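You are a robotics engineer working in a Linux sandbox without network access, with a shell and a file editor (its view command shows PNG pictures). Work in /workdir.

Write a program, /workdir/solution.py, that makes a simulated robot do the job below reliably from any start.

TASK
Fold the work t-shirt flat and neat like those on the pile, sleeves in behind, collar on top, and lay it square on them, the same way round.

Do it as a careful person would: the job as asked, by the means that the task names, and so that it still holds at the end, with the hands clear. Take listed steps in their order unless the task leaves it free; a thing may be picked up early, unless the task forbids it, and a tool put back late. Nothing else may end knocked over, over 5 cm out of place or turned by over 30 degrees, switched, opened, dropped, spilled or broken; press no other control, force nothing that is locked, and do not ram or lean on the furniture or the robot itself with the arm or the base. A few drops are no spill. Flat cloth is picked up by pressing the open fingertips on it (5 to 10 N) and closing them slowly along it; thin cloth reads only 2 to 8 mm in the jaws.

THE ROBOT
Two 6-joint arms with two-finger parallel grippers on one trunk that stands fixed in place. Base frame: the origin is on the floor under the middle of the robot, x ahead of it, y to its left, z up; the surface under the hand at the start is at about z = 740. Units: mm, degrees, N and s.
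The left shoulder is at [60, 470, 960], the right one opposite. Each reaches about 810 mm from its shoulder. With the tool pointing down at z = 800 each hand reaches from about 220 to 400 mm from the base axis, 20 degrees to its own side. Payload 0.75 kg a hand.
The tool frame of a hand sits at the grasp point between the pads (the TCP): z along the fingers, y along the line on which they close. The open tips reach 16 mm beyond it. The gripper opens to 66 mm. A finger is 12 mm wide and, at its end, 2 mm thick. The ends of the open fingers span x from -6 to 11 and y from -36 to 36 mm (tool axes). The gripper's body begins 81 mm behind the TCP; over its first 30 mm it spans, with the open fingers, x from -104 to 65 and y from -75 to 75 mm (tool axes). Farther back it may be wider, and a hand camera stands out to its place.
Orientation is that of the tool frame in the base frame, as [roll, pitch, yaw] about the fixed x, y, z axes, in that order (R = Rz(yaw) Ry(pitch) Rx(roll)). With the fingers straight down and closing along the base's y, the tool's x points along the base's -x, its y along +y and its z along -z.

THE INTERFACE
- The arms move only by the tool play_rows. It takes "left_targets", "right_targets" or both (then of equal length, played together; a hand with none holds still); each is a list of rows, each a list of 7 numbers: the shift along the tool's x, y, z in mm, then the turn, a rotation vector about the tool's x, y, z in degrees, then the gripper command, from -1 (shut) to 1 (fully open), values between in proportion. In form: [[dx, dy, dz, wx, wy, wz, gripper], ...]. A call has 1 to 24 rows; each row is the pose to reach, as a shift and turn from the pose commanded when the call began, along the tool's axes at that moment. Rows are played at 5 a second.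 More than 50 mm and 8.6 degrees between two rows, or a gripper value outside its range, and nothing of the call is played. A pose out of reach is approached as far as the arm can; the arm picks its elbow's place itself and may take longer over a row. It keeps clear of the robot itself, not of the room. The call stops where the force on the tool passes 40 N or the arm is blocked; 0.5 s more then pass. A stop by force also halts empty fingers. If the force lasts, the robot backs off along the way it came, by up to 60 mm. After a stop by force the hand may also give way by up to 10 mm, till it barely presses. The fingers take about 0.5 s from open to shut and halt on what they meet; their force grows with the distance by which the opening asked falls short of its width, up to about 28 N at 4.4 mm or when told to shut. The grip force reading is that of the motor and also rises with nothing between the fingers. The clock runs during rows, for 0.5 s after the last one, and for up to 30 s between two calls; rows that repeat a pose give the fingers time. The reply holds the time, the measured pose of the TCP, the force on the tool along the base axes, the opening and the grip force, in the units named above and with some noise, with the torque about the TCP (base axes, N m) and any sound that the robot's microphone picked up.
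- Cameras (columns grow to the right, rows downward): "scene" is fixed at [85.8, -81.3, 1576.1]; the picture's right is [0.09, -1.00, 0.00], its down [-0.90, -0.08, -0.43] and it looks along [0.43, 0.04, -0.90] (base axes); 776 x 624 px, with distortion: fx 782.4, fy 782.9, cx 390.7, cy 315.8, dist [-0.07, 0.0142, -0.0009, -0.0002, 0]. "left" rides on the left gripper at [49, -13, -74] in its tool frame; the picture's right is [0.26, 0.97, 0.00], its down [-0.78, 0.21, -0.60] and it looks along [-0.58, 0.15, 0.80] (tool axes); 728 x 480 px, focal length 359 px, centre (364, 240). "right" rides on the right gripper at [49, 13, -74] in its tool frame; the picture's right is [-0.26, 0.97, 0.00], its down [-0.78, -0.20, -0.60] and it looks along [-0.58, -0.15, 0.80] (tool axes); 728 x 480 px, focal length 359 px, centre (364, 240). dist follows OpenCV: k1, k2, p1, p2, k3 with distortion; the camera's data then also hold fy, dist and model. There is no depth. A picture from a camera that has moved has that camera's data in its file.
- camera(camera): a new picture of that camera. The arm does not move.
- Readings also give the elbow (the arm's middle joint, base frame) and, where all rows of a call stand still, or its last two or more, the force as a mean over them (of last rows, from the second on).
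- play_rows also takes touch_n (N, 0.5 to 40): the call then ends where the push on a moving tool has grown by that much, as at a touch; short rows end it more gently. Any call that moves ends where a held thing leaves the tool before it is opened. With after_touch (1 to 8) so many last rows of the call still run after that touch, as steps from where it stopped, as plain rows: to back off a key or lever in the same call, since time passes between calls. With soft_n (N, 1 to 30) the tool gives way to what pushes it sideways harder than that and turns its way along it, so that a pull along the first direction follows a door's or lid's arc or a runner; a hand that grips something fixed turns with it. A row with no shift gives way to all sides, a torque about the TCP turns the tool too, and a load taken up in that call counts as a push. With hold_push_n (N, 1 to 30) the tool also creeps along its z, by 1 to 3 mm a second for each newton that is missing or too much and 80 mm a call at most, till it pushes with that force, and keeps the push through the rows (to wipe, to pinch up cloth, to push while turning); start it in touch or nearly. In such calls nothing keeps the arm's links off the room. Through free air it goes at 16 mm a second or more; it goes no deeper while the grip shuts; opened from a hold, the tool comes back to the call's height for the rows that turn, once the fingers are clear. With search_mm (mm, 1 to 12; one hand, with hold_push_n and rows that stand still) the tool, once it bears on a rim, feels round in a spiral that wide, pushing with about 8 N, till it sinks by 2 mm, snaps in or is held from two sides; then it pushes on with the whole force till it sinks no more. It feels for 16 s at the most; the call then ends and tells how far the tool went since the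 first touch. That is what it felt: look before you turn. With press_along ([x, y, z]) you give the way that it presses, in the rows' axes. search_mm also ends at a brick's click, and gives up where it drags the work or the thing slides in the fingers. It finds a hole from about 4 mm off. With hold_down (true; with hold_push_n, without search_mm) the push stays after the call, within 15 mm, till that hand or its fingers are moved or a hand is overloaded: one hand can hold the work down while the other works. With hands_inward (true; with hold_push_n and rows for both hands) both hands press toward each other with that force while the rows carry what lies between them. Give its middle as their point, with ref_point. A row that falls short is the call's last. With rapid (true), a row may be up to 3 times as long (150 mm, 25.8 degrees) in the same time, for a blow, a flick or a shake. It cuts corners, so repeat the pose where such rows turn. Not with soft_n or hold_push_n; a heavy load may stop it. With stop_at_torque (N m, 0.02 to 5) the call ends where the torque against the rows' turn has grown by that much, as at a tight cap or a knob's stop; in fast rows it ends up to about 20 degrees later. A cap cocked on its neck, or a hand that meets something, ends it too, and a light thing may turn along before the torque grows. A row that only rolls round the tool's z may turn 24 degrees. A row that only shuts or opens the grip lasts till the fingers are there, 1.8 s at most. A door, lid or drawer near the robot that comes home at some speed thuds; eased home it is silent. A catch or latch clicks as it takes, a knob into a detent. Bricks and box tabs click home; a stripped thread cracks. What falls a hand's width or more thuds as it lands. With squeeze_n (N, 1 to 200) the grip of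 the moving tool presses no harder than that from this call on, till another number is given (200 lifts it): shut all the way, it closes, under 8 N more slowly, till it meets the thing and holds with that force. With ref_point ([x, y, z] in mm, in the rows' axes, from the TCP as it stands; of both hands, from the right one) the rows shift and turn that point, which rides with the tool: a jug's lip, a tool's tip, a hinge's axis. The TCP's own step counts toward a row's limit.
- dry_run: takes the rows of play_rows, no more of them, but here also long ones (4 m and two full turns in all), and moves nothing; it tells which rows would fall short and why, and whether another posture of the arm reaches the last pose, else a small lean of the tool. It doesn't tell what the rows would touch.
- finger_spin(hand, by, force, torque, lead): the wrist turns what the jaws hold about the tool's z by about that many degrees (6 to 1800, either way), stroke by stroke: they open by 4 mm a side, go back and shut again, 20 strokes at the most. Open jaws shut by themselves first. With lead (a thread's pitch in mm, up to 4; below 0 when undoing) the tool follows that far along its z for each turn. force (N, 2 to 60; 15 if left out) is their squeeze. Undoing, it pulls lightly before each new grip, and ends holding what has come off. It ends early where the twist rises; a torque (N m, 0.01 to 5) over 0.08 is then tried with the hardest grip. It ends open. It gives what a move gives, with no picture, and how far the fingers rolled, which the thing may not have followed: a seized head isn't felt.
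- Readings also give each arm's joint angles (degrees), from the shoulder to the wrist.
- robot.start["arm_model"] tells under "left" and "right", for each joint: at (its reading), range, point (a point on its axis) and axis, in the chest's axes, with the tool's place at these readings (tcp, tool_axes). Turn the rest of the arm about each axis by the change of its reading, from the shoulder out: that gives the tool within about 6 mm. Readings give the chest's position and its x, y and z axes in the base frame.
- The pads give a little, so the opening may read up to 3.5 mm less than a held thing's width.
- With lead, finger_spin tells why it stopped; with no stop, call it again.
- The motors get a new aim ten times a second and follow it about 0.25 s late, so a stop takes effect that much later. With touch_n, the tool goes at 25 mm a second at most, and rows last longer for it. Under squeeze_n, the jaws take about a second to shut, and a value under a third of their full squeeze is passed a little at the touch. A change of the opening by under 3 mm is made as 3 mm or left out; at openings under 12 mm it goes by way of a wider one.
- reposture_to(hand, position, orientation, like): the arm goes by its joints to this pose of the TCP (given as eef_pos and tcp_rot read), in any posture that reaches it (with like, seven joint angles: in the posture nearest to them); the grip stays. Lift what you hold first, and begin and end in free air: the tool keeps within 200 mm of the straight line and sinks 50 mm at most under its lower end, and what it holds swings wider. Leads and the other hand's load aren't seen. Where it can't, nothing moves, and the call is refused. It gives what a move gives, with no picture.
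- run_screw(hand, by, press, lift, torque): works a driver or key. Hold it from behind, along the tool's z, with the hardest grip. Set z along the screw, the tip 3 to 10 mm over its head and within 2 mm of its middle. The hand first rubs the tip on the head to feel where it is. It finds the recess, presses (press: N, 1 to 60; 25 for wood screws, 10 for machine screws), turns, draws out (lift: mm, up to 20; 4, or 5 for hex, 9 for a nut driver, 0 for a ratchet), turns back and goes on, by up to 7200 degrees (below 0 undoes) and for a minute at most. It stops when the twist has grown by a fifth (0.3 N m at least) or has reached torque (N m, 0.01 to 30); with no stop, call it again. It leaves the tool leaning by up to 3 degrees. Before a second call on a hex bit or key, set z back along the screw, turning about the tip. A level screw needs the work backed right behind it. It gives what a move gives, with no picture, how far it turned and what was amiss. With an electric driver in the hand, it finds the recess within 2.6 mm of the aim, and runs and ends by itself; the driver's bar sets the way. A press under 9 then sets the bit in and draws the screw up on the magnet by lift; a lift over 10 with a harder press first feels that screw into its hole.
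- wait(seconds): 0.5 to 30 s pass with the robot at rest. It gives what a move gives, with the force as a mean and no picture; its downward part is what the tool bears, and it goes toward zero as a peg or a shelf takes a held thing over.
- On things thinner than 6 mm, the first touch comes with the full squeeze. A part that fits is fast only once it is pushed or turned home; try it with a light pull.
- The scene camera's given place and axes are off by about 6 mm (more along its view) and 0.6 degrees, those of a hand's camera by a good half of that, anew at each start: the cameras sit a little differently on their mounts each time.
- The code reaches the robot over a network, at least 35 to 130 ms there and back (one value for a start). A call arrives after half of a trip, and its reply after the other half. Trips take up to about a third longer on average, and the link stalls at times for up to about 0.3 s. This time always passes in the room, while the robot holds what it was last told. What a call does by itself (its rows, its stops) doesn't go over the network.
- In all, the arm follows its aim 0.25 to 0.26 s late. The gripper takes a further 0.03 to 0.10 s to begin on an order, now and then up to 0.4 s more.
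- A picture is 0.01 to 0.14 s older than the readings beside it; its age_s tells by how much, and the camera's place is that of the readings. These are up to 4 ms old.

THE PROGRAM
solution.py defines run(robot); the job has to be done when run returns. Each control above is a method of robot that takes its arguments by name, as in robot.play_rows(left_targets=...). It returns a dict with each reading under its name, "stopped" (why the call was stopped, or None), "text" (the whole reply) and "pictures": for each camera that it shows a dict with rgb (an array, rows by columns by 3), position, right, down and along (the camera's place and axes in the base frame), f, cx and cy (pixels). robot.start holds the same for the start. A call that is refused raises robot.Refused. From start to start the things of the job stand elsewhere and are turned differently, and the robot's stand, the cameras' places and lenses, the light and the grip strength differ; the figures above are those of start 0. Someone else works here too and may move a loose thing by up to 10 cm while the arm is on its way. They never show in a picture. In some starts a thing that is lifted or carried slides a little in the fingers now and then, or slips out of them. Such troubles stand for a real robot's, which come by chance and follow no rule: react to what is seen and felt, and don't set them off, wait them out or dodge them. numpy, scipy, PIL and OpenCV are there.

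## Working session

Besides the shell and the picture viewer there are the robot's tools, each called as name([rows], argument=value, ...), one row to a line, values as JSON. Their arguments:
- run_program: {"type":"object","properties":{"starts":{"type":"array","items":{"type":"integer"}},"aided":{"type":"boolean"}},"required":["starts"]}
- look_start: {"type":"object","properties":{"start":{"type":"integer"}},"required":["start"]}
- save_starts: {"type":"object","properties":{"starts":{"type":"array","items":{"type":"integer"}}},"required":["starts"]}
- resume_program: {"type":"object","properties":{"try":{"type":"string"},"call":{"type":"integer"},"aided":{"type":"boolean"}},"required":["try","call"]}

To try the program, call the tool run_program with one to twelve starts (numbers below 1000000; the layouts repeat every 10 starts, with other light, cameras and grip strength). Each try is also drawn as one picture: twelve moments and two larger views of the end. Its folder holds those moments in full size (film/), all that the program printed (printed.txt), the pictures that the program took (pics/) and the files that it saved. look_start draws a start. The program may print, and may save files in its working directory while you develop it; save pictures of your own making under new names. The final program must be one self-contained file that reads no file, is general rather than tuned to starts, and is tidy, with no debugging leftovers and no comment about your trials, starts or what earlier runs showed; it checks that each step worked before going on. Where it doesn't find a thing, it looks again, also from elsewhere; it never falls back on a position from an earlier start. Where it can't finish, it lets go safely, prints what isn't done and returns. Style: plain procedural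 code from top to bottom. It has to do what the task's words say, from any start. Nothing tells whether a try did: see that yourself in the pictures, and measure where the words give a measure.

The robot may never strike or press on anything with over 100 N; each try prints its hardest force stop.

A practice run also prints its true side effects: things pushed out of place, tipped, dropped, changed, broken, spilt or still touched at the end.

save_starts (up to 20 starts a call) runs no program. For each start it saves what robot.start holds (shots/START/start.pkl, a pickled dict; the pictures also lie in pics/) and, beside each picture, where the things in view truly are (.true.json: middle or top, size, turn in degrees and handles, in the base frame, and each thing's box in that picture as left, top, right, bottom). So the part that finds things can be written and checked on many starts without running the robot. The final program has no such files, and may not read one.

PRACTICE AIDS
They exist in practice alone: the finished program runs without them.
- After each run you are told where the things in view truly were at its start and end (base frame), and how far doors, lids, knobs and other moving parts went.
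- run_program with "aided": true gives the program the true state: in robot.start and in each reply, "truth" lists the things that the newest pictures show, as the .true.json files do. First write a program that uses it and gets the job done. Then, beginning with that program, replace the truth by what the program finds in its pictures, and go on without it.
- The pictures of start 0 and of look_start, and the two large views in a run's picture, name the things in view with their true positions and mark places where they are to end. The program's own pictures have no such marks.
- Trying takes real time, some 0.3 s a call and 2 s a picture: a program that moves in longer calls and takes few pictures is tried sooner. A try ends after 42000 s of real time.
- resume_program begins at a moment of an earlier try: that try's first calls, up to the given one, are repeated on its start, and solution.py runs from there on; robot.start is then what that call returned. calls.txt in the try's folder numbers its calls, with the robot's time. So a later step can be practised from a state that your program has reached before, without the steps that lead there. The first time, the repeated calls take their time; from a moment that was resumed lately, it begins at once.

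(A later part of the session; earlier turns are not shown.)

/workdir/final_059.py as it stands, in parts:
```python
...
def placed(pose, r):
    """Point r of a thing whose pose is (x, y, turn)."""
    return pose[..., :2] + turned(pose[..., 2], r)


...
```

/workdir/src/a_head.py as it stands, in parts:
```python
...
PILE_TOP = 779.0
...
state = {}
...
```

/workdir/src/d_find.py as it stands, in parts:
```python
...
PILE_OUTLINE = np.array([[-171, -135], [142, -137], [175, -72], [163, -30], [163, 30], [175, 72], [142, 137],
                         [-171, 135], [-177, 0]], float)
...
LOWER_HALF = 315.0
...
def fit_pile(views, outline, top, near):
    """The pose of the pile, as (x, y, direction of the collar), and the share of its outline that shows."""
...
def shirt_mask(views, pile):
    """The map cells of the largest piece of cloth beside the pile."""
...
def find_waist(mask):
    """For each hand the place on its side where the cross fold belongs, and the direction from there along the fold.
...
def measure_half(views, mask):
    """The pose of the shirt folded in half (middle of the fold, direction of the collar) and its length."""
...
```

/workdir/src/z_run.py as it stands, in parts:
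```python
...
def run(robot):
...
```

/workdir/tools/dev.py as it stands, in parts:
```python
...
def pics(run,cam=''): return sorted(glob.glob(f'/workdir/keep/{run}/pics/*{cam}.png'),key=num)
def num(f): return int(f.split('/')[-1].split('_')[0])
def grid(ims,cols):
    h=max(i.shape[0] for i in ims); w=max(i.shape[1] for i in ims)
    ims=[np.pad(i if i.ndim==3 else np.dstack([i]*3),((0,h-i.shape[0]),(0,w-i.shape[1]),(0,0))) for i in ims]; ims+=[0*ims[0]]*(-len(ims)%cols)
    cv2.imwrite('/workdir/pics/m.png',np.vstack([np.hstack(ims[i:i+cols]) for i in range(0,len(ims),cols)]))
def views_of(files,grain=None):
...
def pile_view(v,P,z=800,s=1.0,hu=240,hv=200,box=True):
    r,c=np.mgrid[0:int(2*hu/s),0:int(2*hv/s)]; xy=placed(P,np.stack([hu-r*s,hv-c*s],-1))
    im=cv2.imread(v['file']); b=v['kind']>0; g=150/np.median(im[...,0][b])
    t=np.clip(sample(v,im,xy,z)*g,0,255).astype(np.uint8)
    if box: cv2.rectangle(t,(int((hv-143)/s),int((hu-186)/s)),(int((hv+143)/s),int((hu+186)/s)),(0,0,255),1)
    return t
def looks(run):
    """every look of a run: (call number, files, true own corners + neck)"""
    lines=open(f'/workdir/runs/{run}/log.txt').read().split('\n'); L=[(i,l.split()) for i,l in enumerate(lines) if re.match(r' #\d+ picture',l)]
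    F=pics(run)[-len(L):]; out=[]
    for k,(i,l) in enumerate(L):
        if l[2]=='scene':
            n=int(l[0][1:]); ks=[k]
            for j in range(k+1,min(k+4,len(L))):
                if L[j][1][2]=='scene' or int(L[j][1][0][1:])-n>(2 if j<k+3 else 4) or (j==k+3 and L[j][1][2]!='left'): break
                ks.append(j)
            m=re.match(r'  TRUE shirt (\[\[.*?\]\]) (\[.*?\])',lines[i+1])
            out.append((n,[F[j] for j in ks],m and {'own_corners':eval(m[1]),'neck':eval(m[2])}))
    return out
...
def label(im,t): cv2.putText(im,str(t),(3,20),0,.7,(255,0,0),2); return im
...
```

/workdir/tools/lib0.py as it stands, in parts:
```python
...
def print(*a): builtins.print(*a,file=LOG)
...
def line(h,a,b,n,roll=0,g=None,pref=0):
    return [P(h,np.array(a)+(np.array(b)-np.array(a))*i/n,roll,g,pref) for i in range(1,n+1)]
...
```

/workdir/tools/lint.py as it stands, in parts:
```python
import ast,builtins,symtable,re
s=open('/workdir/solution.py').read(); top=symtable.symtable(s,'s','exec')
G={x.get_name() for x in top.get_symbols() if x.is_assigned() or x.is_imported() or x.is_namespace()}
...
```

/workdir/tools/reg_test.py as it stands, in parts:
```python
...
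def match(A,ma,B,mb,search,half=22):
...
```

```bash
cd /workdir; cat > tools/compare.py <<'E'
# compare.py runs : pile before and packet after, scene camera, in the pile's frame
exec(open('/workdir/tools/dev.py').read())
from multiprocessing import Pool
def one(run):
    F=pics(run); N={num(f):f for f in F if num(f)}; cam=lambda n:N.get(n,'_x.png')[:-4].split('_')[-1]
    checks=[n for n in N if cam(n)=='scene' and cam(n+1)=='right']
    last=checks[-1]; checks=[n for n in checks if n>last-12]
    see=max(n for n in N if n<checks[0] and cam(n)=='scene' and cam(n+2)=='right')
    views_of([N[n] for n in N if n<=4]+[N[n] for n in N if cam(n)=='scene' and n<=see]); g=state['grain']
    V=views_of([N[see+i] for i in range(3)],g); P,s=fit_pile(V[:3],PILE_OUTLINE,PILE_TOP,np.array([440,-300,-50.]))
    W=views_of([N[n+i] for n in checks for i in (0,1)],state['grain'])
    out=[]; s=.85
    for v,z in ((V[0],779),(W[0],792),(V[-1],779),(W[-1],792)):
        t=pile_view(v,P,z,s=s,box=False)
        for k in range(-200,201,20):
            c=(0,0,255) if k%100==0 else (0,160,0)
            for e in (0,t.shape[1]-10): cv2.line(t,(e,int((240-k)/s)),(e+10,int((240-k)/s)),c,1)
            for e in (0,t.shape[0]-10): cv2.line(t,(int((200-k)/s),e),(int((200-k)/s),e+10),c,1)
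        cv2.polylines(t,[np.array([[(200-b)/s,(240-a)/s] for a,b in PILE_OUTLINE]).round().astype(np.int32)],True,(0,0,255),1)
        out.append(label(t,run[9:]))
    return out
grid(sum(Pool(2).map(one,sys.argv[1:]),[]),4)
E
python3 tools/compare.py 060_start124 060_start129 060_start133; ls shots | head -3; cat shots/0/pics/*scene*.true.json | head -60
```

```text
0
1
10
{"time_s": 0.0, "things": [{"name": "work t-shirt", "centre": [479.0, -78.0, 782.0], "corners": [[609.0, -79.0, 751.0], [416.0, 59.0, 748.0], [353.0, 16.0, 747.0], [441.0, -204.0, 763.0]], "top_z": 869.0, "own_corners": [[448.0, -24.0, 742.0], [388.0, -80.0, 741.0], [519.0, -139.0, 741.0], [373.0, 32.0, 741.0]], "lies_open": 0.13, "neck": [506.0, -73.0, 748.0], "box": [300, 211, 522, 421]}, {"name": "folded work shirt", "centre": [501.0, -427.0, 769.0], "size": [286.0, 372.0, 20.0], "yaw": -69.0, "tilt": 0, "foot_top_z": [760.0, 779.0], "box": [601, 183, 787, 486]}]}
```

View /workdir/pics/m.png

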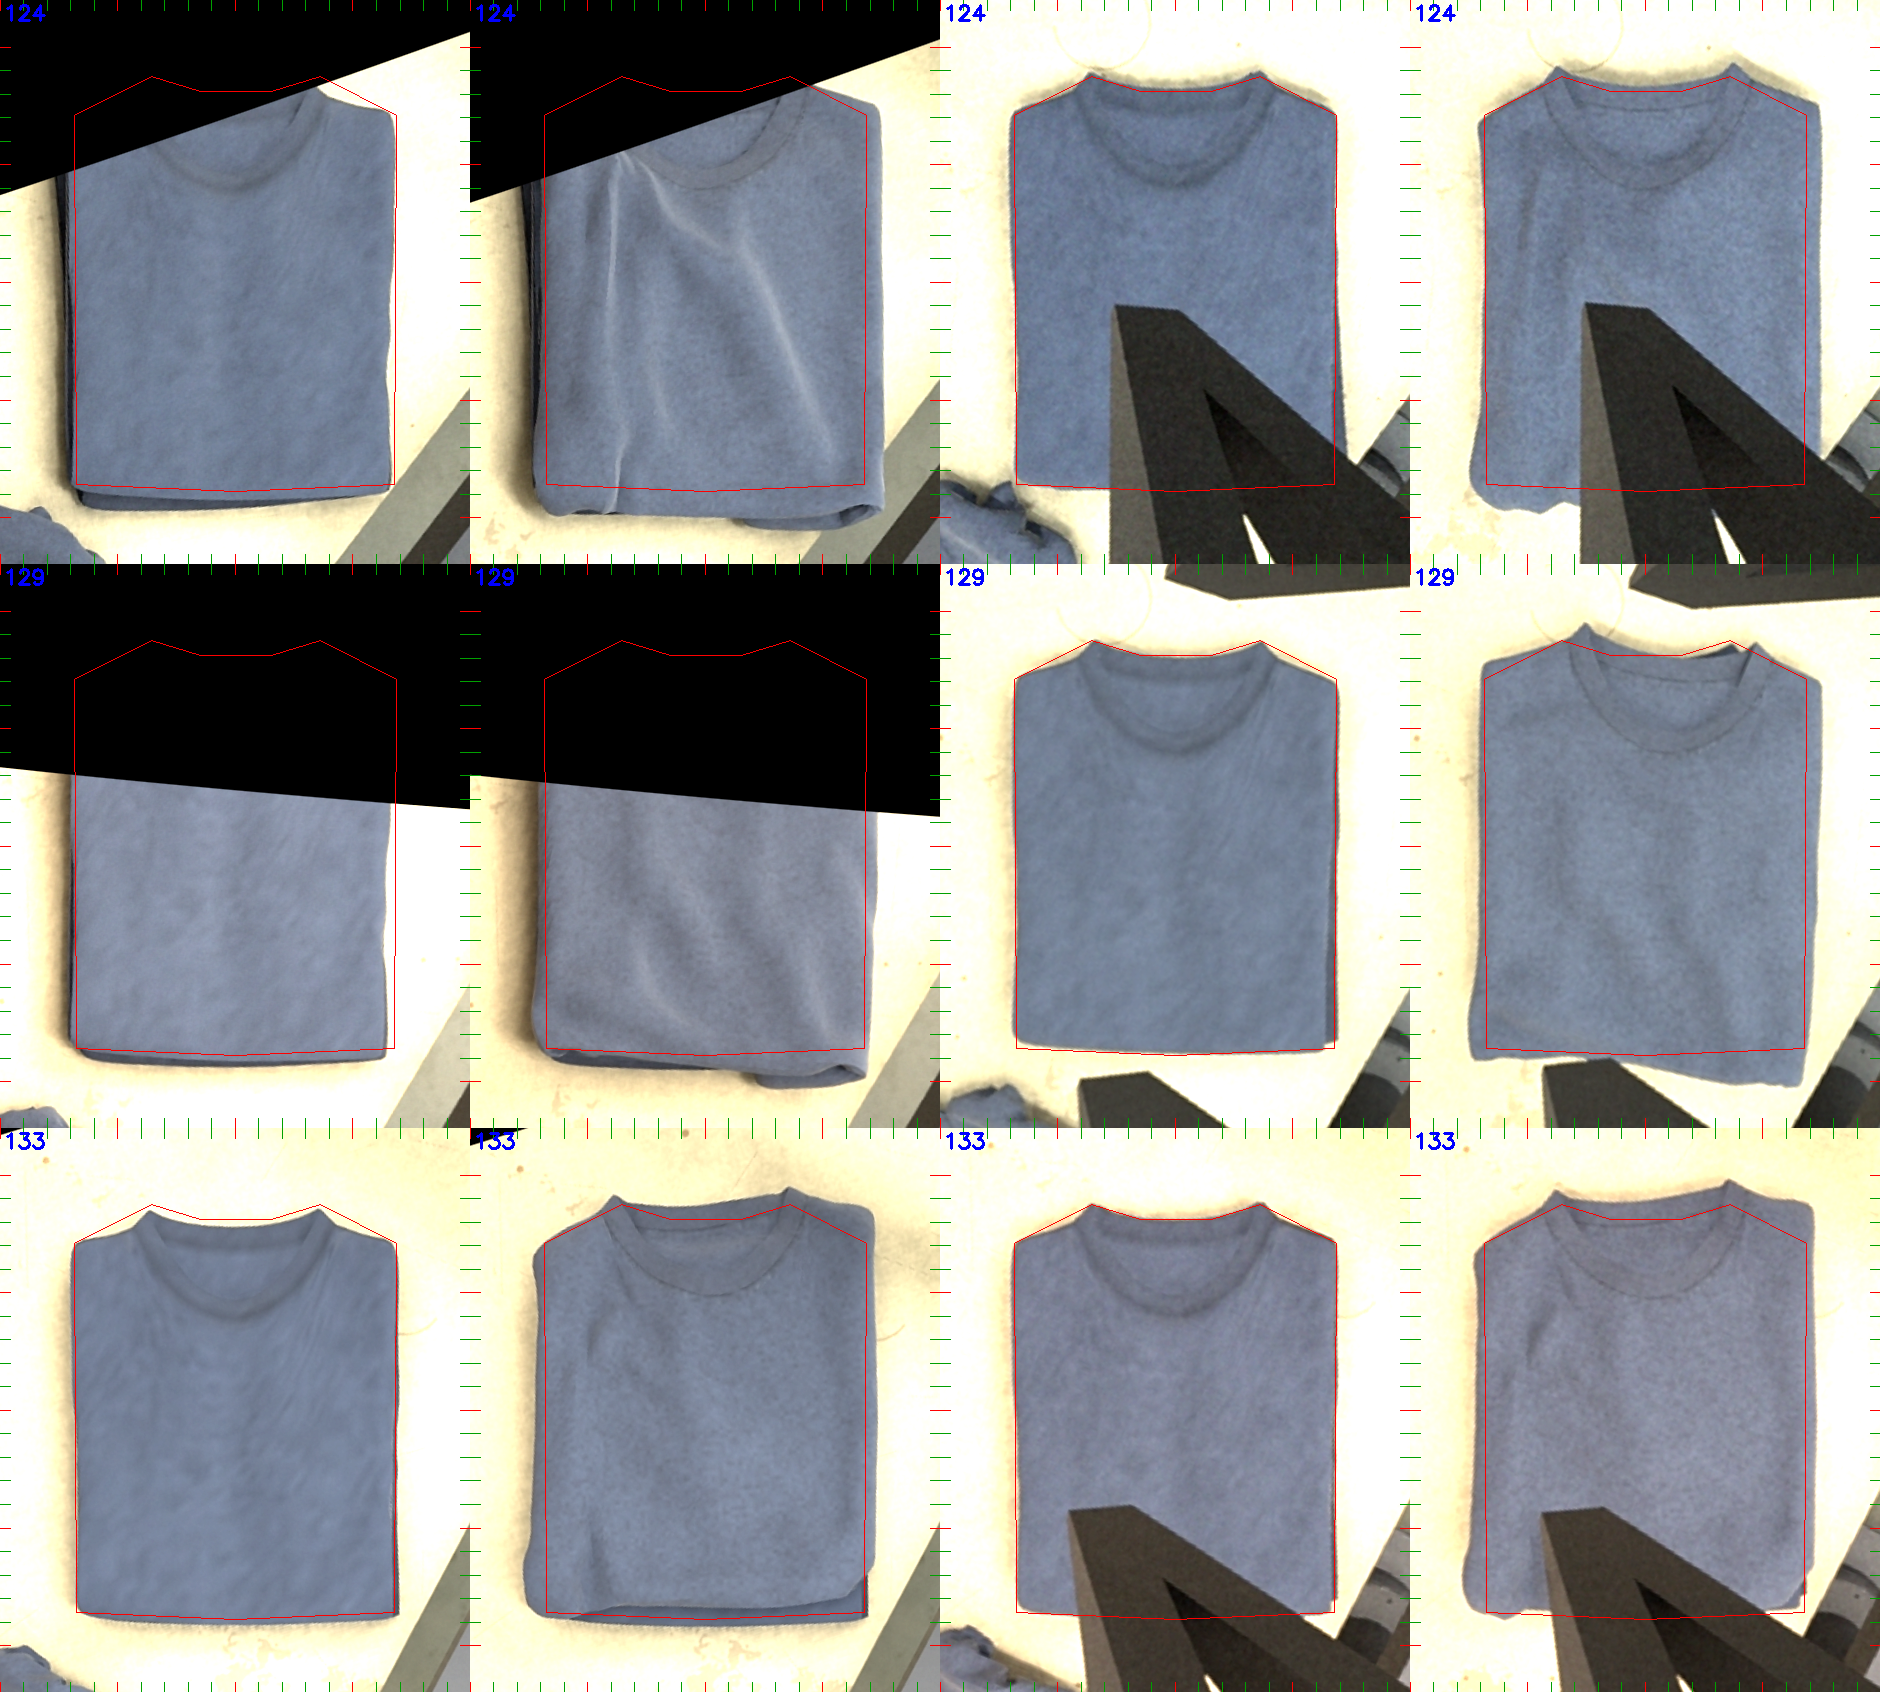

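```bash
cd /workdir; cat tools/plain.py; cat > tools/waists.py <<'E'
# waists.py runs : sleeve clearance, waist and the half length that followed
exec(open('/workdir/tools/dev.py').read())
from multiprocessing import Pool
def one(run):
    global note
    F=pics(run); N={num(f):f for f in F if num(f)}; cam=lambda n:N.get(n,'_x.png')[:-4].split('_')[-1]
    S=[n for n in N if cam(n)=='scene'][:22]
    V=views_of([N[n] for n in N if n<=4]); P,s=fit_pile(V,PILE_OUTLINE,PILE_TOP,None); out=[]
    for a in S:
        ns=[n for n in range(a,a+5) if n in N and (n==a or cam(n)!='scene')]
        V=views_of([N[n] for n in ns],state['grain'])
        if cam(a+2)=='right': P,s=fit_pile(V[:3],PILE_OUTLINE,PILE_TOP,P)
        if sum(cam(n)=='left' for n in ns)<2: continue
        L=[]; note=lambda *a:L.append(a)
        try:
            m=shirt_mask(V,P); w=find_waist(m)
            if len(L)==2: out.append(f"waist#{a} {bool(w)} hem x {placed(L[0][1],[0,160])[0]:.0f} turn {L[0][1][2]:.0f} sleeve {L[0][-1]+LOWER_HALF:.0f} {L[1][-1]+LOWER_HALF:.0f} span {np.linalg.norm(L[0][2]-L[1][2]):.0f}")
            measure_half(V,m)
        except Trouble: pass
        h=[l for l in L if l[0]=='half']
        if h: out.append(f'half {h[0][3]:.0f} skew {h[0][5]:.1f}'); break
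    print(run,*out,sep=' | ',flush=True)
Pool(2).map(one,sys.argv[1:])
E
python3 tools/waists.py $(cd runs; ls -d 059* 060*); grep -n "LOWER_HALF =" final_059.py src_v*/d_find.py
```

```text
# plain.py run cols from to : top views of the looks at the shirt of a run without log
exec(open('/workdir/tools/dev.py').read())
run=sys.argv[1]; c=int(sys.argv[2]); a,b=map(int,sys.argv[3:5]); F=pics(run)
if not os.path.exists(f'/workdir/keep/{run}/grain.pk'):
    views_of([f for f in F if 0<num(f)<=110]); pickle.dump(state['grain'],open(f'/workdir/keep/{run}/grain.pk','wb'))
g=pickle.load(open(f'/workdir/keep/{run}/grain.pk','rb')); note=print; ims=[]; P=None
for k,f in enumerate(F):
    if 'scene' not in f or not a<=num(f)<=b: continue
    n=num(f); fs=[x for x in F[k:k+4] if num(x)-n<=4 and (x==f or 'scene' not in x)]
    both=any('right' in x and num(x)==n+2 for x in fs)
    fs=[x for x in fs if num(x)-n<=(4 if both else 3)]
    V=views_of(fs,g)
    if both: P=fit_pile(V[:3],PILE_OUTLINE,PILE_TOP,P)[0]
    if P is None or not('left' in fs[-1] and num(fs[-1])-n==(4 if both else 3)): continue
    print('---',n); m=shirt_mask(V,P); im=photo(V); poly(im,border_of(m)[::3])
    try:
        if both: measure_half(V,m)
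        else:
            w=find_waist(m)
            for h in w or (): cv2.drawMarker(im,px(w[h][0]),(0,255,0),cv2.MARKER_CROSS,12,2)
    except Trouble as t: print(t)
    ims.append(label(im[90:410,100:600].copy(),n))
f=min(1,1900/500/c); grid([cv2.resize(i,None,fx=f,fy=f,interpolation=cv2.INTER_AREA) for i in ims],c)
059_start114 | waist#87 True hem x 705 turn 5 sleeve 378 415 span 447 | half 362 skew 1.9
059_start117 | waist#73 True hem x 708 turn 5 sleeve 412 417 span 448 | half 372 skew -0.8
059_start115 | waist#136 True hem x 664 turn -3 sleeve 404 392 span 444 | half 364 skew 1.4
059_start118 | waist#73 False hem x 638 turn -3 sleeve 367 330 span 439 | waist#114 True hem x 704 turn 2 sleeve 365 393 span 447 | half 354 skew 0.3
059_start116 | waist#75 True hem x 679 turn 2 sleeve 398 408 span 443 | half 367 skew 1.1
059_start119 | waist#74 True hem x 672 turn -0 sleeve 381 376 span 447 | half 366 skew -0.4
059_start123 | waist#75 True hem x 711 turn 2 sleeve 418 409 span 459 | half 377 skew 2.5
059_start120 | waist#96 True hem x 687 turn 2 sleeve 378 400 span 443 | half 352 skew 0.9
059_start121 | waist#84 True hem x 697 turn 7 sleeve 390 418 span 450 | half 373 skew -4.4
060_start124 | waist#143 True hem x 718 turn 1 sleeve 396 408 span 440 | half 377 skew 3.7
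060_start125 | waist#75 True hem x 685 turn -0 sleeve 397 381 span 440 | half 359 skew -1.3
059_start122 | waist#83 True hem x 655 turn 3 sleeve 356 362 span 445 | waist#157 True hem x 724 turn 3 sleeve 396 393 span 430 | half 356 skew -0.7
060_start126 | half 197 skew 12.8
060_start127 | waist#71 True hem x 681 turn -1 sleeve 402 376 span 446 | half 453 skew 0.7
060_start128 | waist#116 True hem x 662 turn 2 sleeve 383 377 span 435 | half 356 skew 0.1
060_start129
060_start132 | waist#84 True hem x 681 turn 1 sleeve 378 380 span 451 | half 375 skew 0.5
060_start133 | waist#72 True hem x 683 turn -4 sleeve 413 358 span 445 | waist#94 False hem x 609 turn 0 sleeve inf inf span 561 | half 365 skew 2.9
060_start130 | waist#95 True hem x 682 turn 4 sleeve 354 375 span 456 | waist#150 True hem x 749 turn -0 sleeve 415 384 span 442 | half 359 skew 4.5
060_start131 | waist#83 True hem x 676 turn -1 sleeve 400 393 span 454 | half 377 skew -3.6
final_059.py:447:LOWER_HALF = 318.0
src_v2/d_find.py:9:LOWER_HALF = 282.0
src_v3/d_find.py:9:LOWER_HALF = 316.0
src_v4/d_find.py:10:LOWER_HALF = 318.0
src_v5/d_find.py:10:LOWER_HALF = 318.0
src_v6/d_find.py:11:LOWER_HALF = 318.0
```

```bash
cd /workdir; python3 tools/plain.py 060_start130 4 60 200; cp pics/m.png pics/m1.png; python3 tools/plain.py 060_start129 5 0 600
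```

```text
--- 116
('the collar does not lie free', 'spread', 'spread', 'afresh')
--- 127
('the collar does not lie free', 'spread', 'spread', 'afresh')
--- 150
waist [748.1   0.   -0.4] [435.6 366. ] flaw 4.371220280332807 clear 99.87905488258787
waist [748.1   0.   -0.4] [432.5 -76.3] flaw 4.448596687885669 clear 68.29731598450041
--- 170
collar [ 250.   231.  -176.6] 0.3150534348220154
half [ 250.   231.  -176.6] length 358.67753725513666 skew 4.51677290654203
--- 6
('the shirt is not folded straight across', 'spread', 'afresh')
--- 29
('the collar does not lie free', 'spread', 'spread', 'afresh')
--- 51
--- 74
waist [691.7   0.    2.4] [358.3 424.9] flaw 3.4312155147648014 clear 0.8112104911673441
--- 94
--- 117
waist [687.5   0.    5.2] [332.7 424.4] flaw 3.6114804761563164 clear 5.623521501374682
--- 135
--- 155
waist [681.6   0.    6.3] [317.3 427.9] flaw 3.3175048480418923 clear 17.60778069927403
--- 173
--- 183
('the shirt is not folded straight across', 'spread', 'afresh')
--- 202
('the collar does not lie free', 'spread', 'spread', 'afresh')
--- 221
waist [657.6   0.   11.2] [260.6 381.8] flaw 22.679258877820303 clear inf
--- 240
--- 259
--- 276
--- 295
waist [598.3   0.   15.4] [137.2 488.2] flaw 55.05079003523406 clear inf
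--- 312
--- 330
--- 339
('the shirt is not folded straight across', 'spread', 'afresh')
--- 356
('the shirt is not folded straight across', 'spread', 'afresh')
--- 375
--- 394
--- 411
--- 427
--- 444
waist [730.    0.   -4.2] [437.8 319.6] flaw 10.734339991609374 clear 64.19145428782207
waist [730.    0.   -4.2] [ 405.9 -111. ] flaw 19.166960564607862 clear 72.49850491952071
--- 462
('the collar does not lie free', 'spread', 'spread', 'afresh')
--- 472
('the collar does not lie free', 'spread', 'spread', 'afresh')
--- 492
waist [774.2   0.    3. ] [442.8 310. ] flaw 3.8938709443075368 clear 107.15013699622386
waist [774.2   0.    3. ] [ 464.7 -114.8] flaw 1.8487990466283577 clear 86.96384825193667
--- 510
collar [ 241.   219.  -182.2] 0.3759689647635735
half [ 241.   219.  -182.2] length 368.90229979160347 skew -2.7209166049873943
--- 548
collar [ 241.   219.  -182.2] 0.3746885972301062
half [ 241.   219.  -182.2] length 368.91389377191194 skew -2.7403584806509116
```

View /workdir/pics/m1.png

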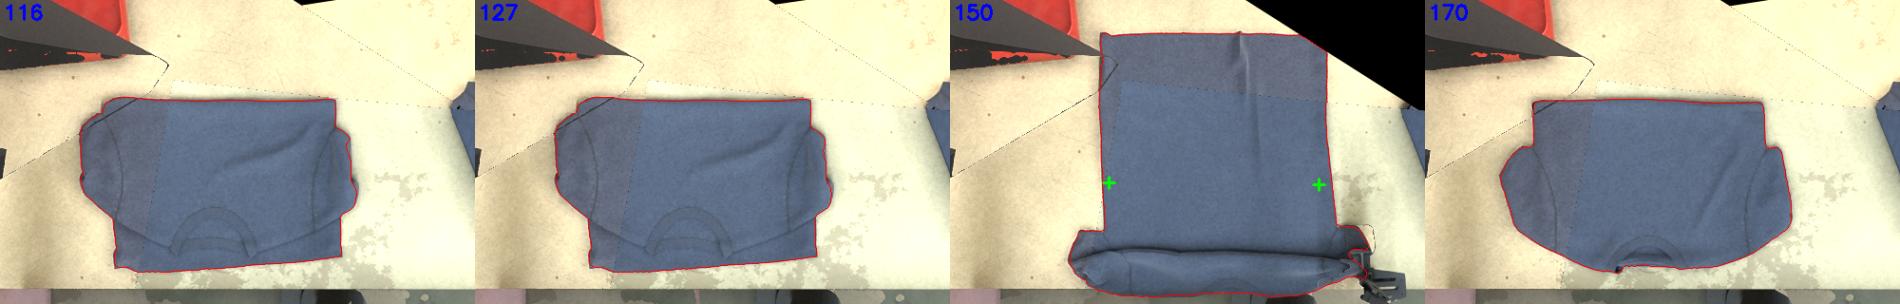

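View /workdir/pics/m.png

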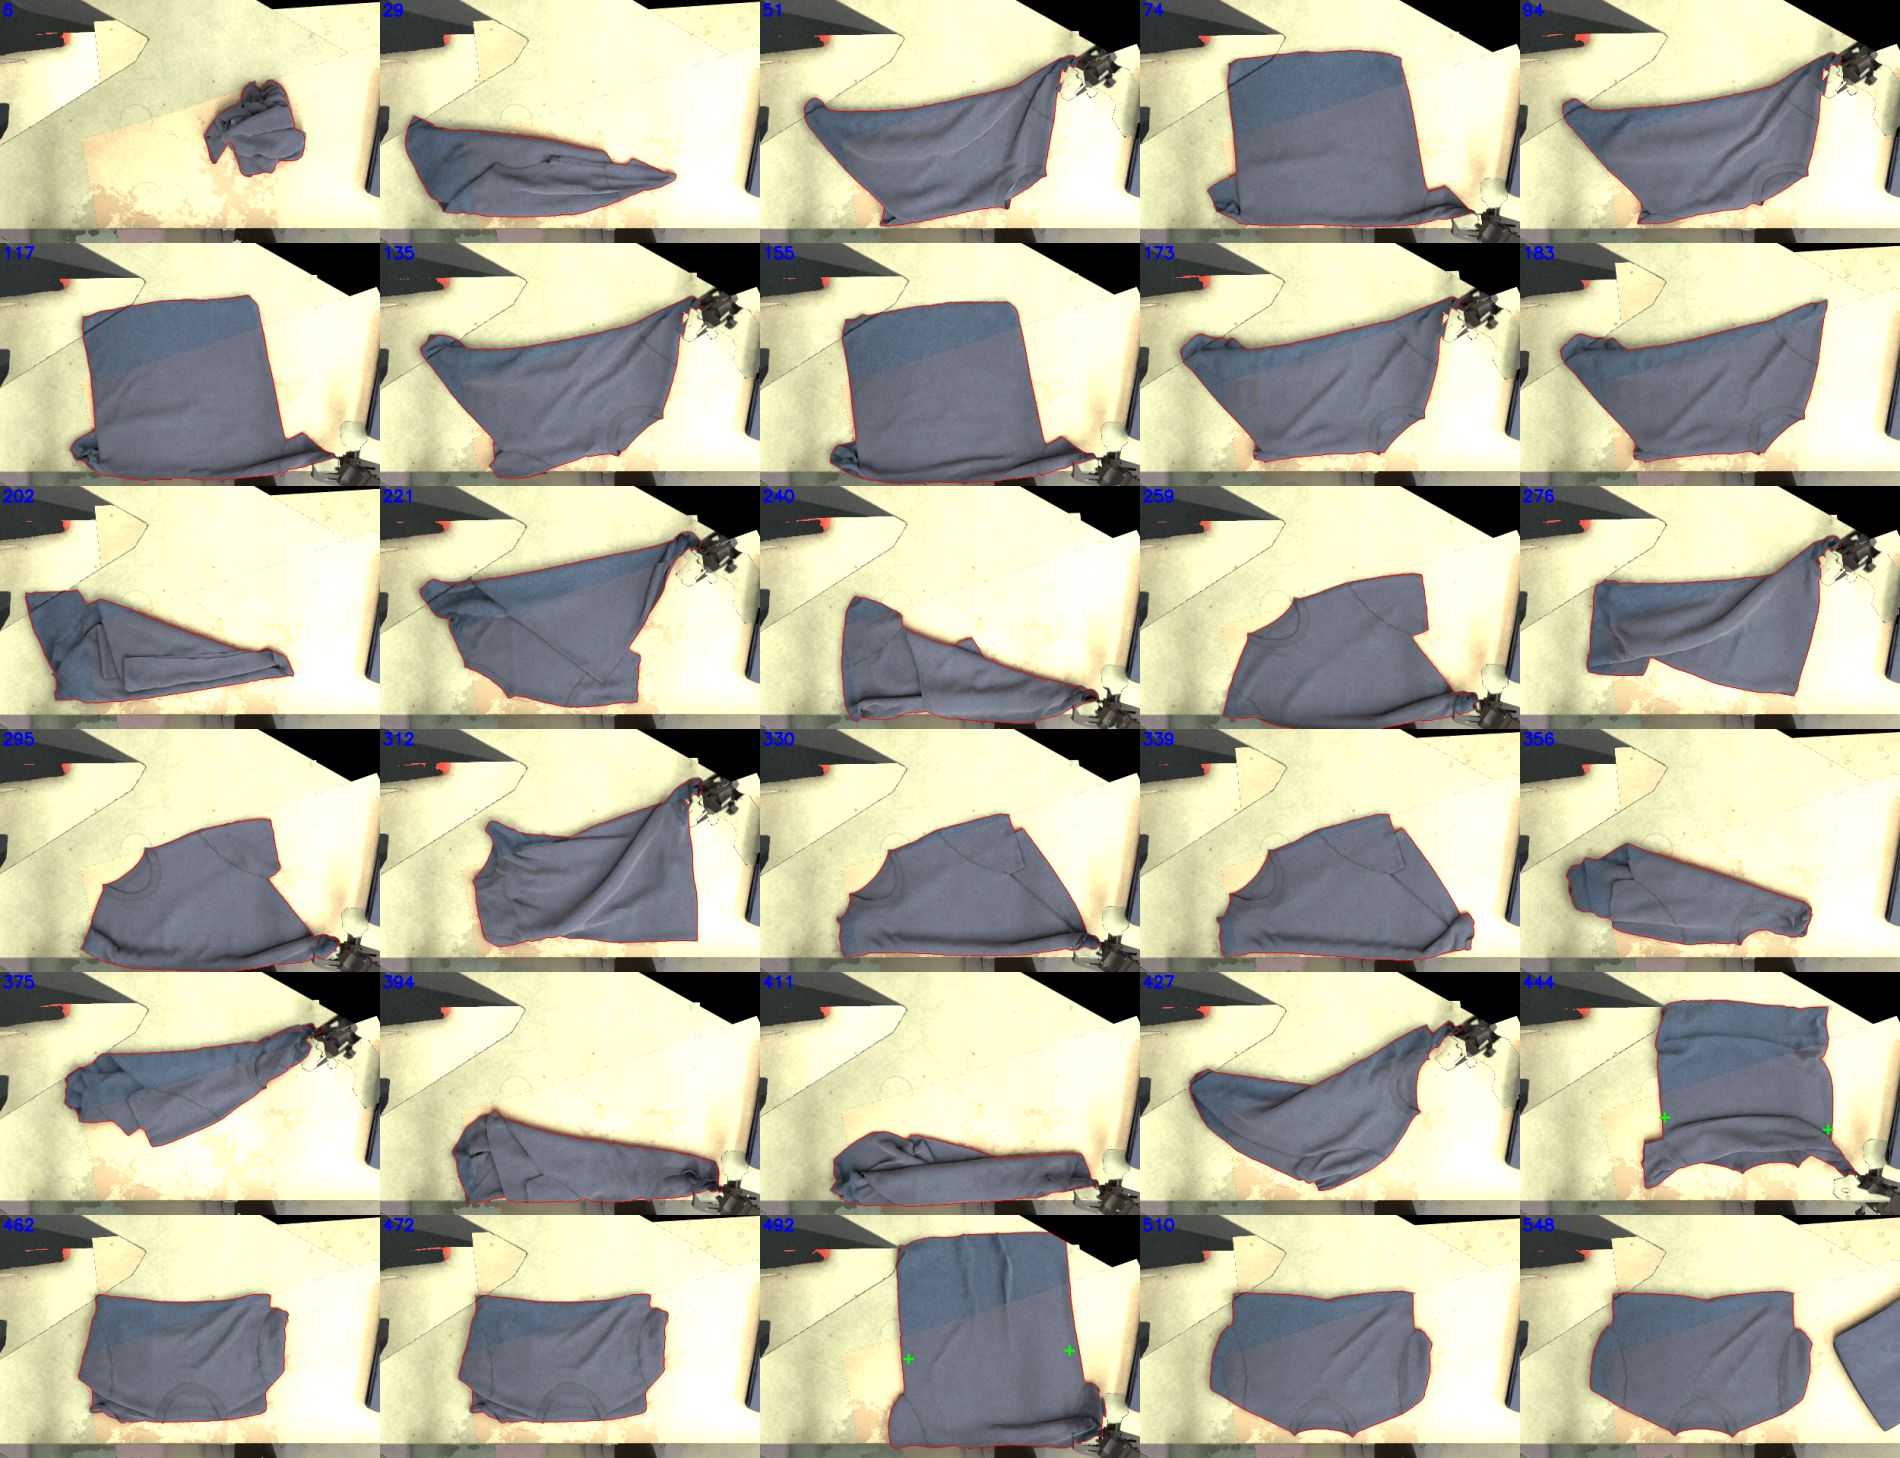

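```bash
cd /workdir; diff <(grep -A1 "    lay(\|ends = {'left'" final_059.py) <(grep -A1 "    lay(\|ends = {'left'" final_060.py); python3 tools/plain.py 059_start122 4 75 185; cp pics/m.png pics/m1.png;  python3 tools/plain.py 059_start118 4 70 140; cp pics/m.png pics/m2.png; python3 tools/plain.py 060_start126 4 60 200; cp pics/m.png pics/m3.png; python3 -c "
import cv2,numpy as np
cv2.imwrite('pics/m1.png',np.vstack([cv2.imread(f'pics/m{i}.png') for i in (1,2,3)]))"; python3 tools/measure.py $(cd runs; ls -d 059* | grep -v 121)
```

```text
6,7c6,7
<     lay(25, (9, 150, 125, 440), (9, 50, 15, 335), (9, -137, -180, 325), (9, -132, -168, 290), (9, -113, -139, 263))
<     lay(30, (8, -89, -111, 236), (5, 3, -12, 135), (2, 102, 94, 32), (2, 129, 120, 14))
---
>     lay(25, (9, 150, 125, 440), (9, 50, 15, 335), (9, -134, -174, 325), (9, -129, -163, 290), (9, -111, -136, 263))
>     lay(30, (8, -88, -109, 236), (6, 2, -12, 135), (3, 99, 93, 32), (3, 125, 118, 14))
--- 103
('the collar does not lie free', 'spread', 'spread', 'afresh')
--- 114
('the collar does not lie free', 'spread', 'spread', 'afresh')
--- 137
--- 157
waist [733.5   0.    3.3] [399.1 332.2] flaw 3.8640782992500817 clear 81.22208166091878
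waist [733.5   0.    3.3] [423.6 -97.4] flaw 4.9326513703490775 clear 77.9069612602313
--- 179
collar [ 242.   229.  -181.6] 0.314742020680207
half [ 242.   229.  -181.6] length 355.96437447625806 skew -0.6782245019338689
--- 135
collar [ 247.   202.  -179.2] 0.37271527728985343
half [ 247.   202.  -179.2] length 354.236709316585 skew 0.25646336912950574
--- 98
collar [ 235.   205.  -179.2] 0.3997376691291651
half [ 235.   205.  -179.2] length 352.6517867713353 skew -0.6552080923279391
--- 138
collar [ 235.   205.  -179.2] 0.38734059504828056
half [ 235.   205.  -179.2] length 352.6300190258789 skew -0.5708915587358661
059_start116 half 367 u (-189, 187) v (-148, 151) size [376 300] v front (-148, 143) mid (-144, 140) rear (-140, 151) pile [ 432. -314.  -55.]
059_start114 half 361 u (-186, 183) v (-158, 140) size [370 298] v front (-154, 140) mid (-156, 135) rear (-158, 139) pile [ 438. -314.  -52.]
059_start117 half 371 u (-191, 181) v (-144, 152) size [373 296] v front (-144, 141) mid (-140, 141) rear (-137, 152) pile [ 438. -292.  -42.]
059_start115 half 364 u (-179, 195) v (-144, 143) size [375 287] v front (-135, 140) mid (-139, 141) rear (-144, 143) pile [ 450. -306.  -44.]
059_start118 half 354 u (-175, 179) v (-136, 155) size [354 291] v front (-136, 145) mid (-135, 149) rear (-132, 155) pile [ 468. -302.  -48.]
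059_start120 half 0 u (-194, 165) v (-143, 147) size [359 290] v front (-143, 147) mid (-140, 141) rear (-138, 137) pile [ 434. -338.  -59.]
059_start119 half 365 u (-183, 178) v (-141, 142) size [361 284] v front (-141, 142) mid (-137, 140) rear (-135, 142) pile [ 432. -326.  -59.]
059_start122 half 356 u (-178, 180) v (-137, 149) size [358 287] v front (-137, 144) mid (-136, 141) rear (-135, 149) pile [ 446. -294.  -44.]
059_start123 half 378 u (-195, 184) v (-149, 142) size [380 291] v front (-149, 142) mid (-145, 138) rear (-146, 140) pile [ 450. -330.  -57.]
```

View /workdir/pics/m1.png

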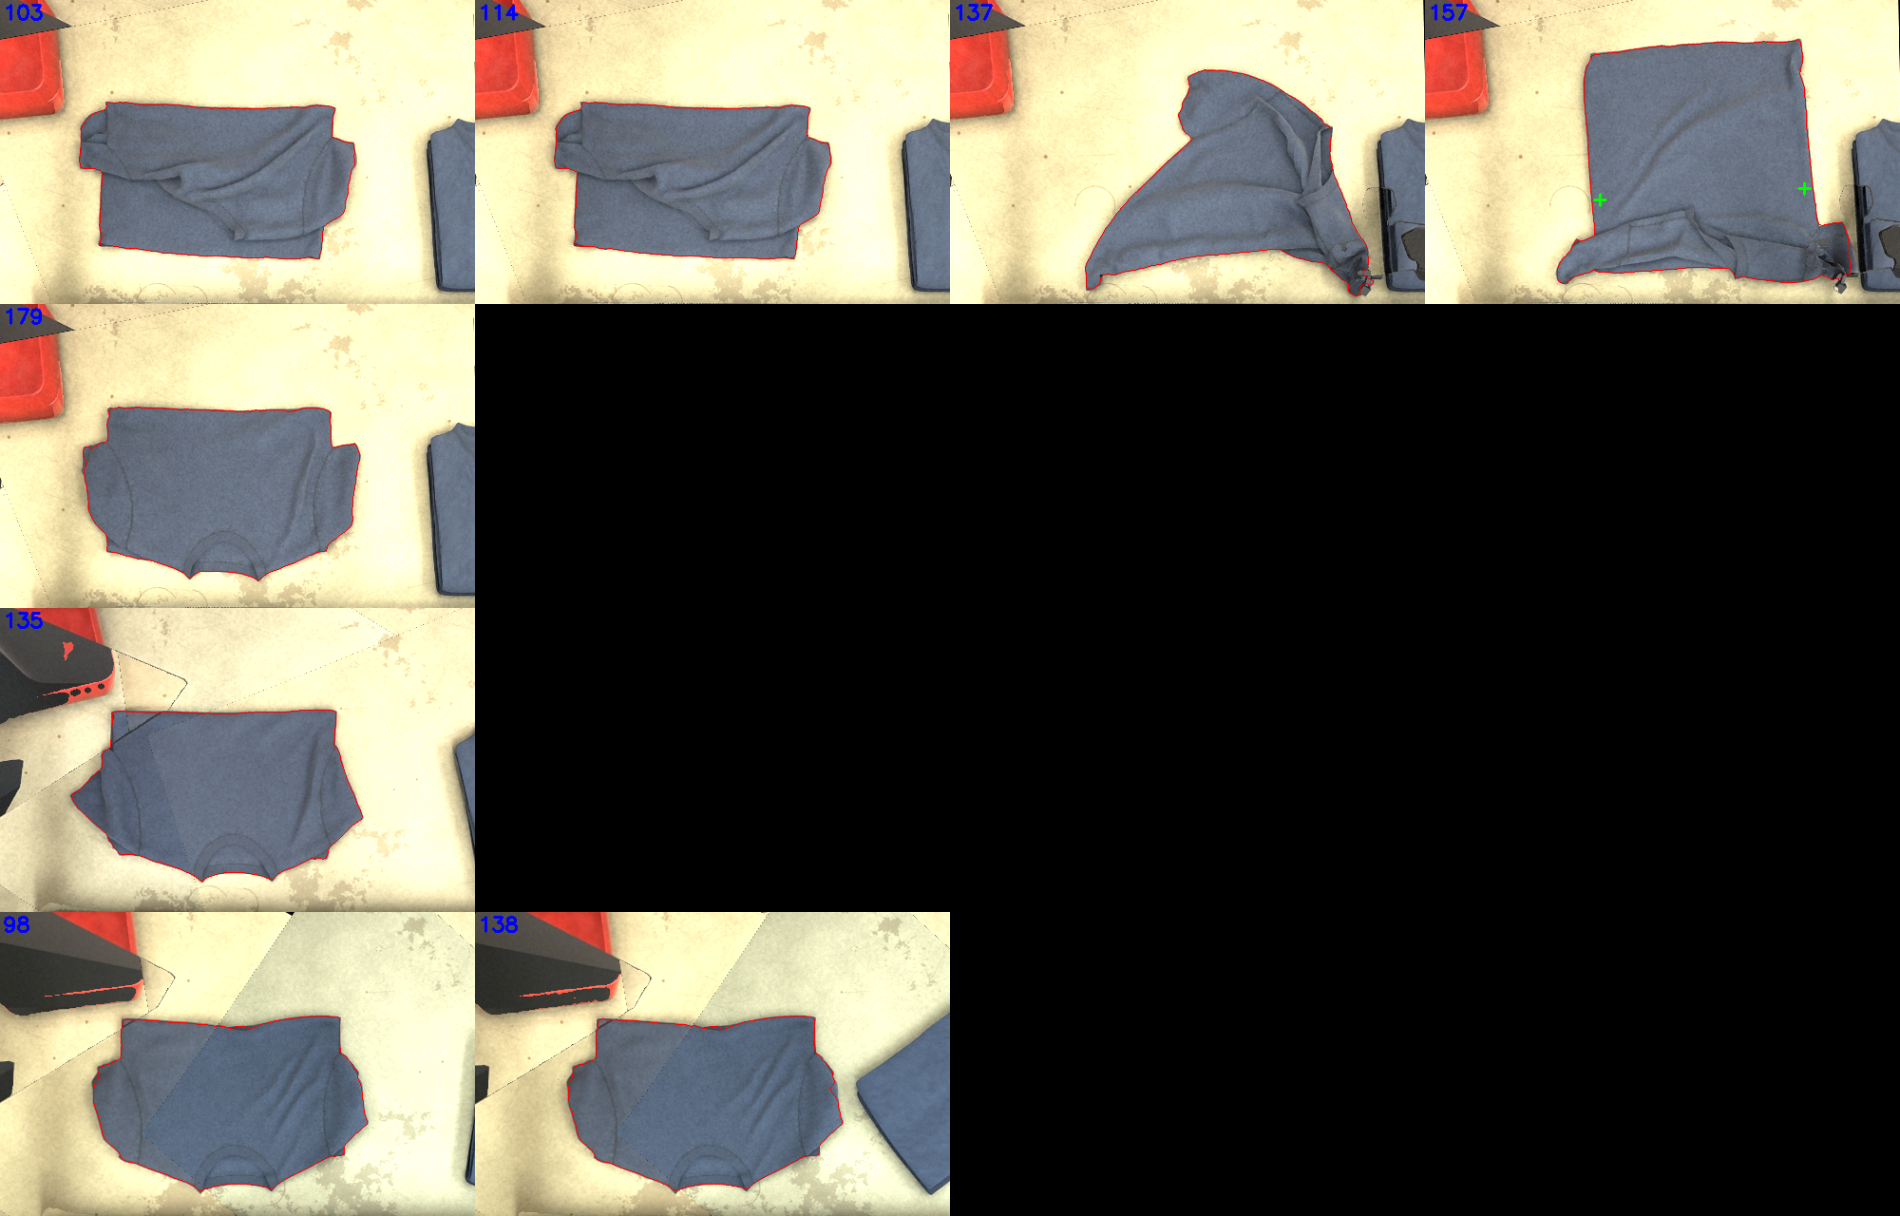

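```bash
cd /workdir; cat > /tmp/w.py <<'E'
import re,glob,numpy as np
for f in sorted(glob.glob('/workdir/runs/05[4-8]*/log.txt')):
    L=open(f).read().split('\n'); LH=float(re.search(r'LOWER_HALF = (\d+)',open(f.replace('log.txt','solution.py')).read())[1]); T=None; out=[]
    for l in L:
        m=re.match(r'  TRUE shirt (\[\[.*?\]\]) (\[.*?\])',l)
        if m: T=np.array(eval(m[1]))
        m=re.match(r'\s*waist \[(.*?)\] \[(.*?)\] flaw (\S+) clear (\S+)',l)
        if m and float(m[3])<22:
            line=np.array(m[1].split(),float); a=np.radians(line[2])
            hem='' if T is None else ((T[:2,:2]-line[:2])@[np.cos(a),np.sin(a)]).round()
            out.append(f'[x {line[0]-160*np.sin(a):.0f} s {float(m[4])+LH:.0f} {hem}]')
        m=re.match(r'\s*half .* length (\S+)',l)
        if m and out and out[-1][0]=='[': out.append(f'TOTAL {float(m[1])+LH:.0f}')
        if 'TROUBLE' in l and 'collar' in l: out.append('COLLAR')
    print(f.split('/')[-2],*out)
E
python3 /tmp/w.py
```

```text
054_start69
054_start70
054_start71
054_start72
054_start73
054_start75
054_start78
055_start74
055_start76
055_start77
055_start79
055_start80 COLLAR
055_start81
055_start83
056_start84
056_start85
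056_start86
056_start87
056_start88
056_start89
056_start90
056_start91
056_start92
056_start93
057_start100 [x 673 s 412 [2. 1.]] [x 673 s 397 [2. 1.]] TOTAL 691
057_start101 [x 682 s 394 [  2. -51.]] [x 682 s 390 [  2. -51.]] TOTAL 664 [x 752 s 361 [ 3. -5.]] [x 752 s 369 [ 3. -5.]] COLLAR COLLAR
057_start102 [x 685 s 412 [-10.   2.]] [x 685 s 379 [-10.   2.]] TOTAL 693
057_start103 [x 714 s 421 [-6. -5.]] [x 714 s 371 [-6. -5.]] TOTAL 689
057_start94 [x 692 s 397 [-10. -10.]] [x 692 s inf [-10. -10.]] TOTAL 679
057_start95 [x 673 s 365 [-15.  -5.]] [x 673 s 393 [-15.  -5.]] TOTAL 681
057_start96 [x 702 s 405 [ -5. -33.]] [x 702 s 379 [ -5. -33.]] TOTAL 667
057_start97 [x 727 s 391 [-18. -34.]] [x 727 s 398 [-18. -34.]] TOTAL 696
057_start98 [x 674 s 386 [-20. -22.]] [x 674 s 357 [-20. -22.]] TOTAL 677
057_start99 [x 729 s 415 [-13. -16.]] [x 729 s 411 [-13. -16.]] TOTAL 704
058_start104 [x 703 s 382 [-25. -27.]] [x 703 s 391 [-25. -27.]] TOTAL 680
058_start105 [x 667 s 376 [-26. -10.]] [x 667 s 361 [-26. -10.]] TOTAL 660 [x 724 s 320 [ -1. -13.]] [x 672 s 346 [27.  3.]] [x 758 s 412 [-4. -7.]] [x 758 s 401 [-4. -7.]] TOTAL 677
058_start106 [x 681 s 405 [-11.  -7.]] [x 681 s 356 [-11.  -7.]] TOTAL 673
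058_start107 [x 686 s 399 [ 5. 15.]] [x 686 s 409 [ 5. 15.]] TOTAL 674
058_start108 [x 694 s 380 [-18. -21.]] [x 694 s 371 [-18. -21.]] TOTAL 677
058_start109 [x 701 s 408 [-20. -17.]] [x 701 s 409 [-20. -17.]] TOTAL 691
058_start110 [x 670 s 399 [-14. -11.]] [x 670 s 388 [-14. -11.]] TOTAL 690
058_start111 [x 713 s 394 [-11.  -3.]] [x 713 s 414 [-11.  -3.]] TOTAL 681
058_start112 [x 723 s 413 [-27. -30.]] [x 723 s 414 [-27. -30.]] TOTAL 696
058_start113 [x 671 s 407 [-8. -1.]] [x 671 s 359 [-8. -1.]] TOTAL 677
```

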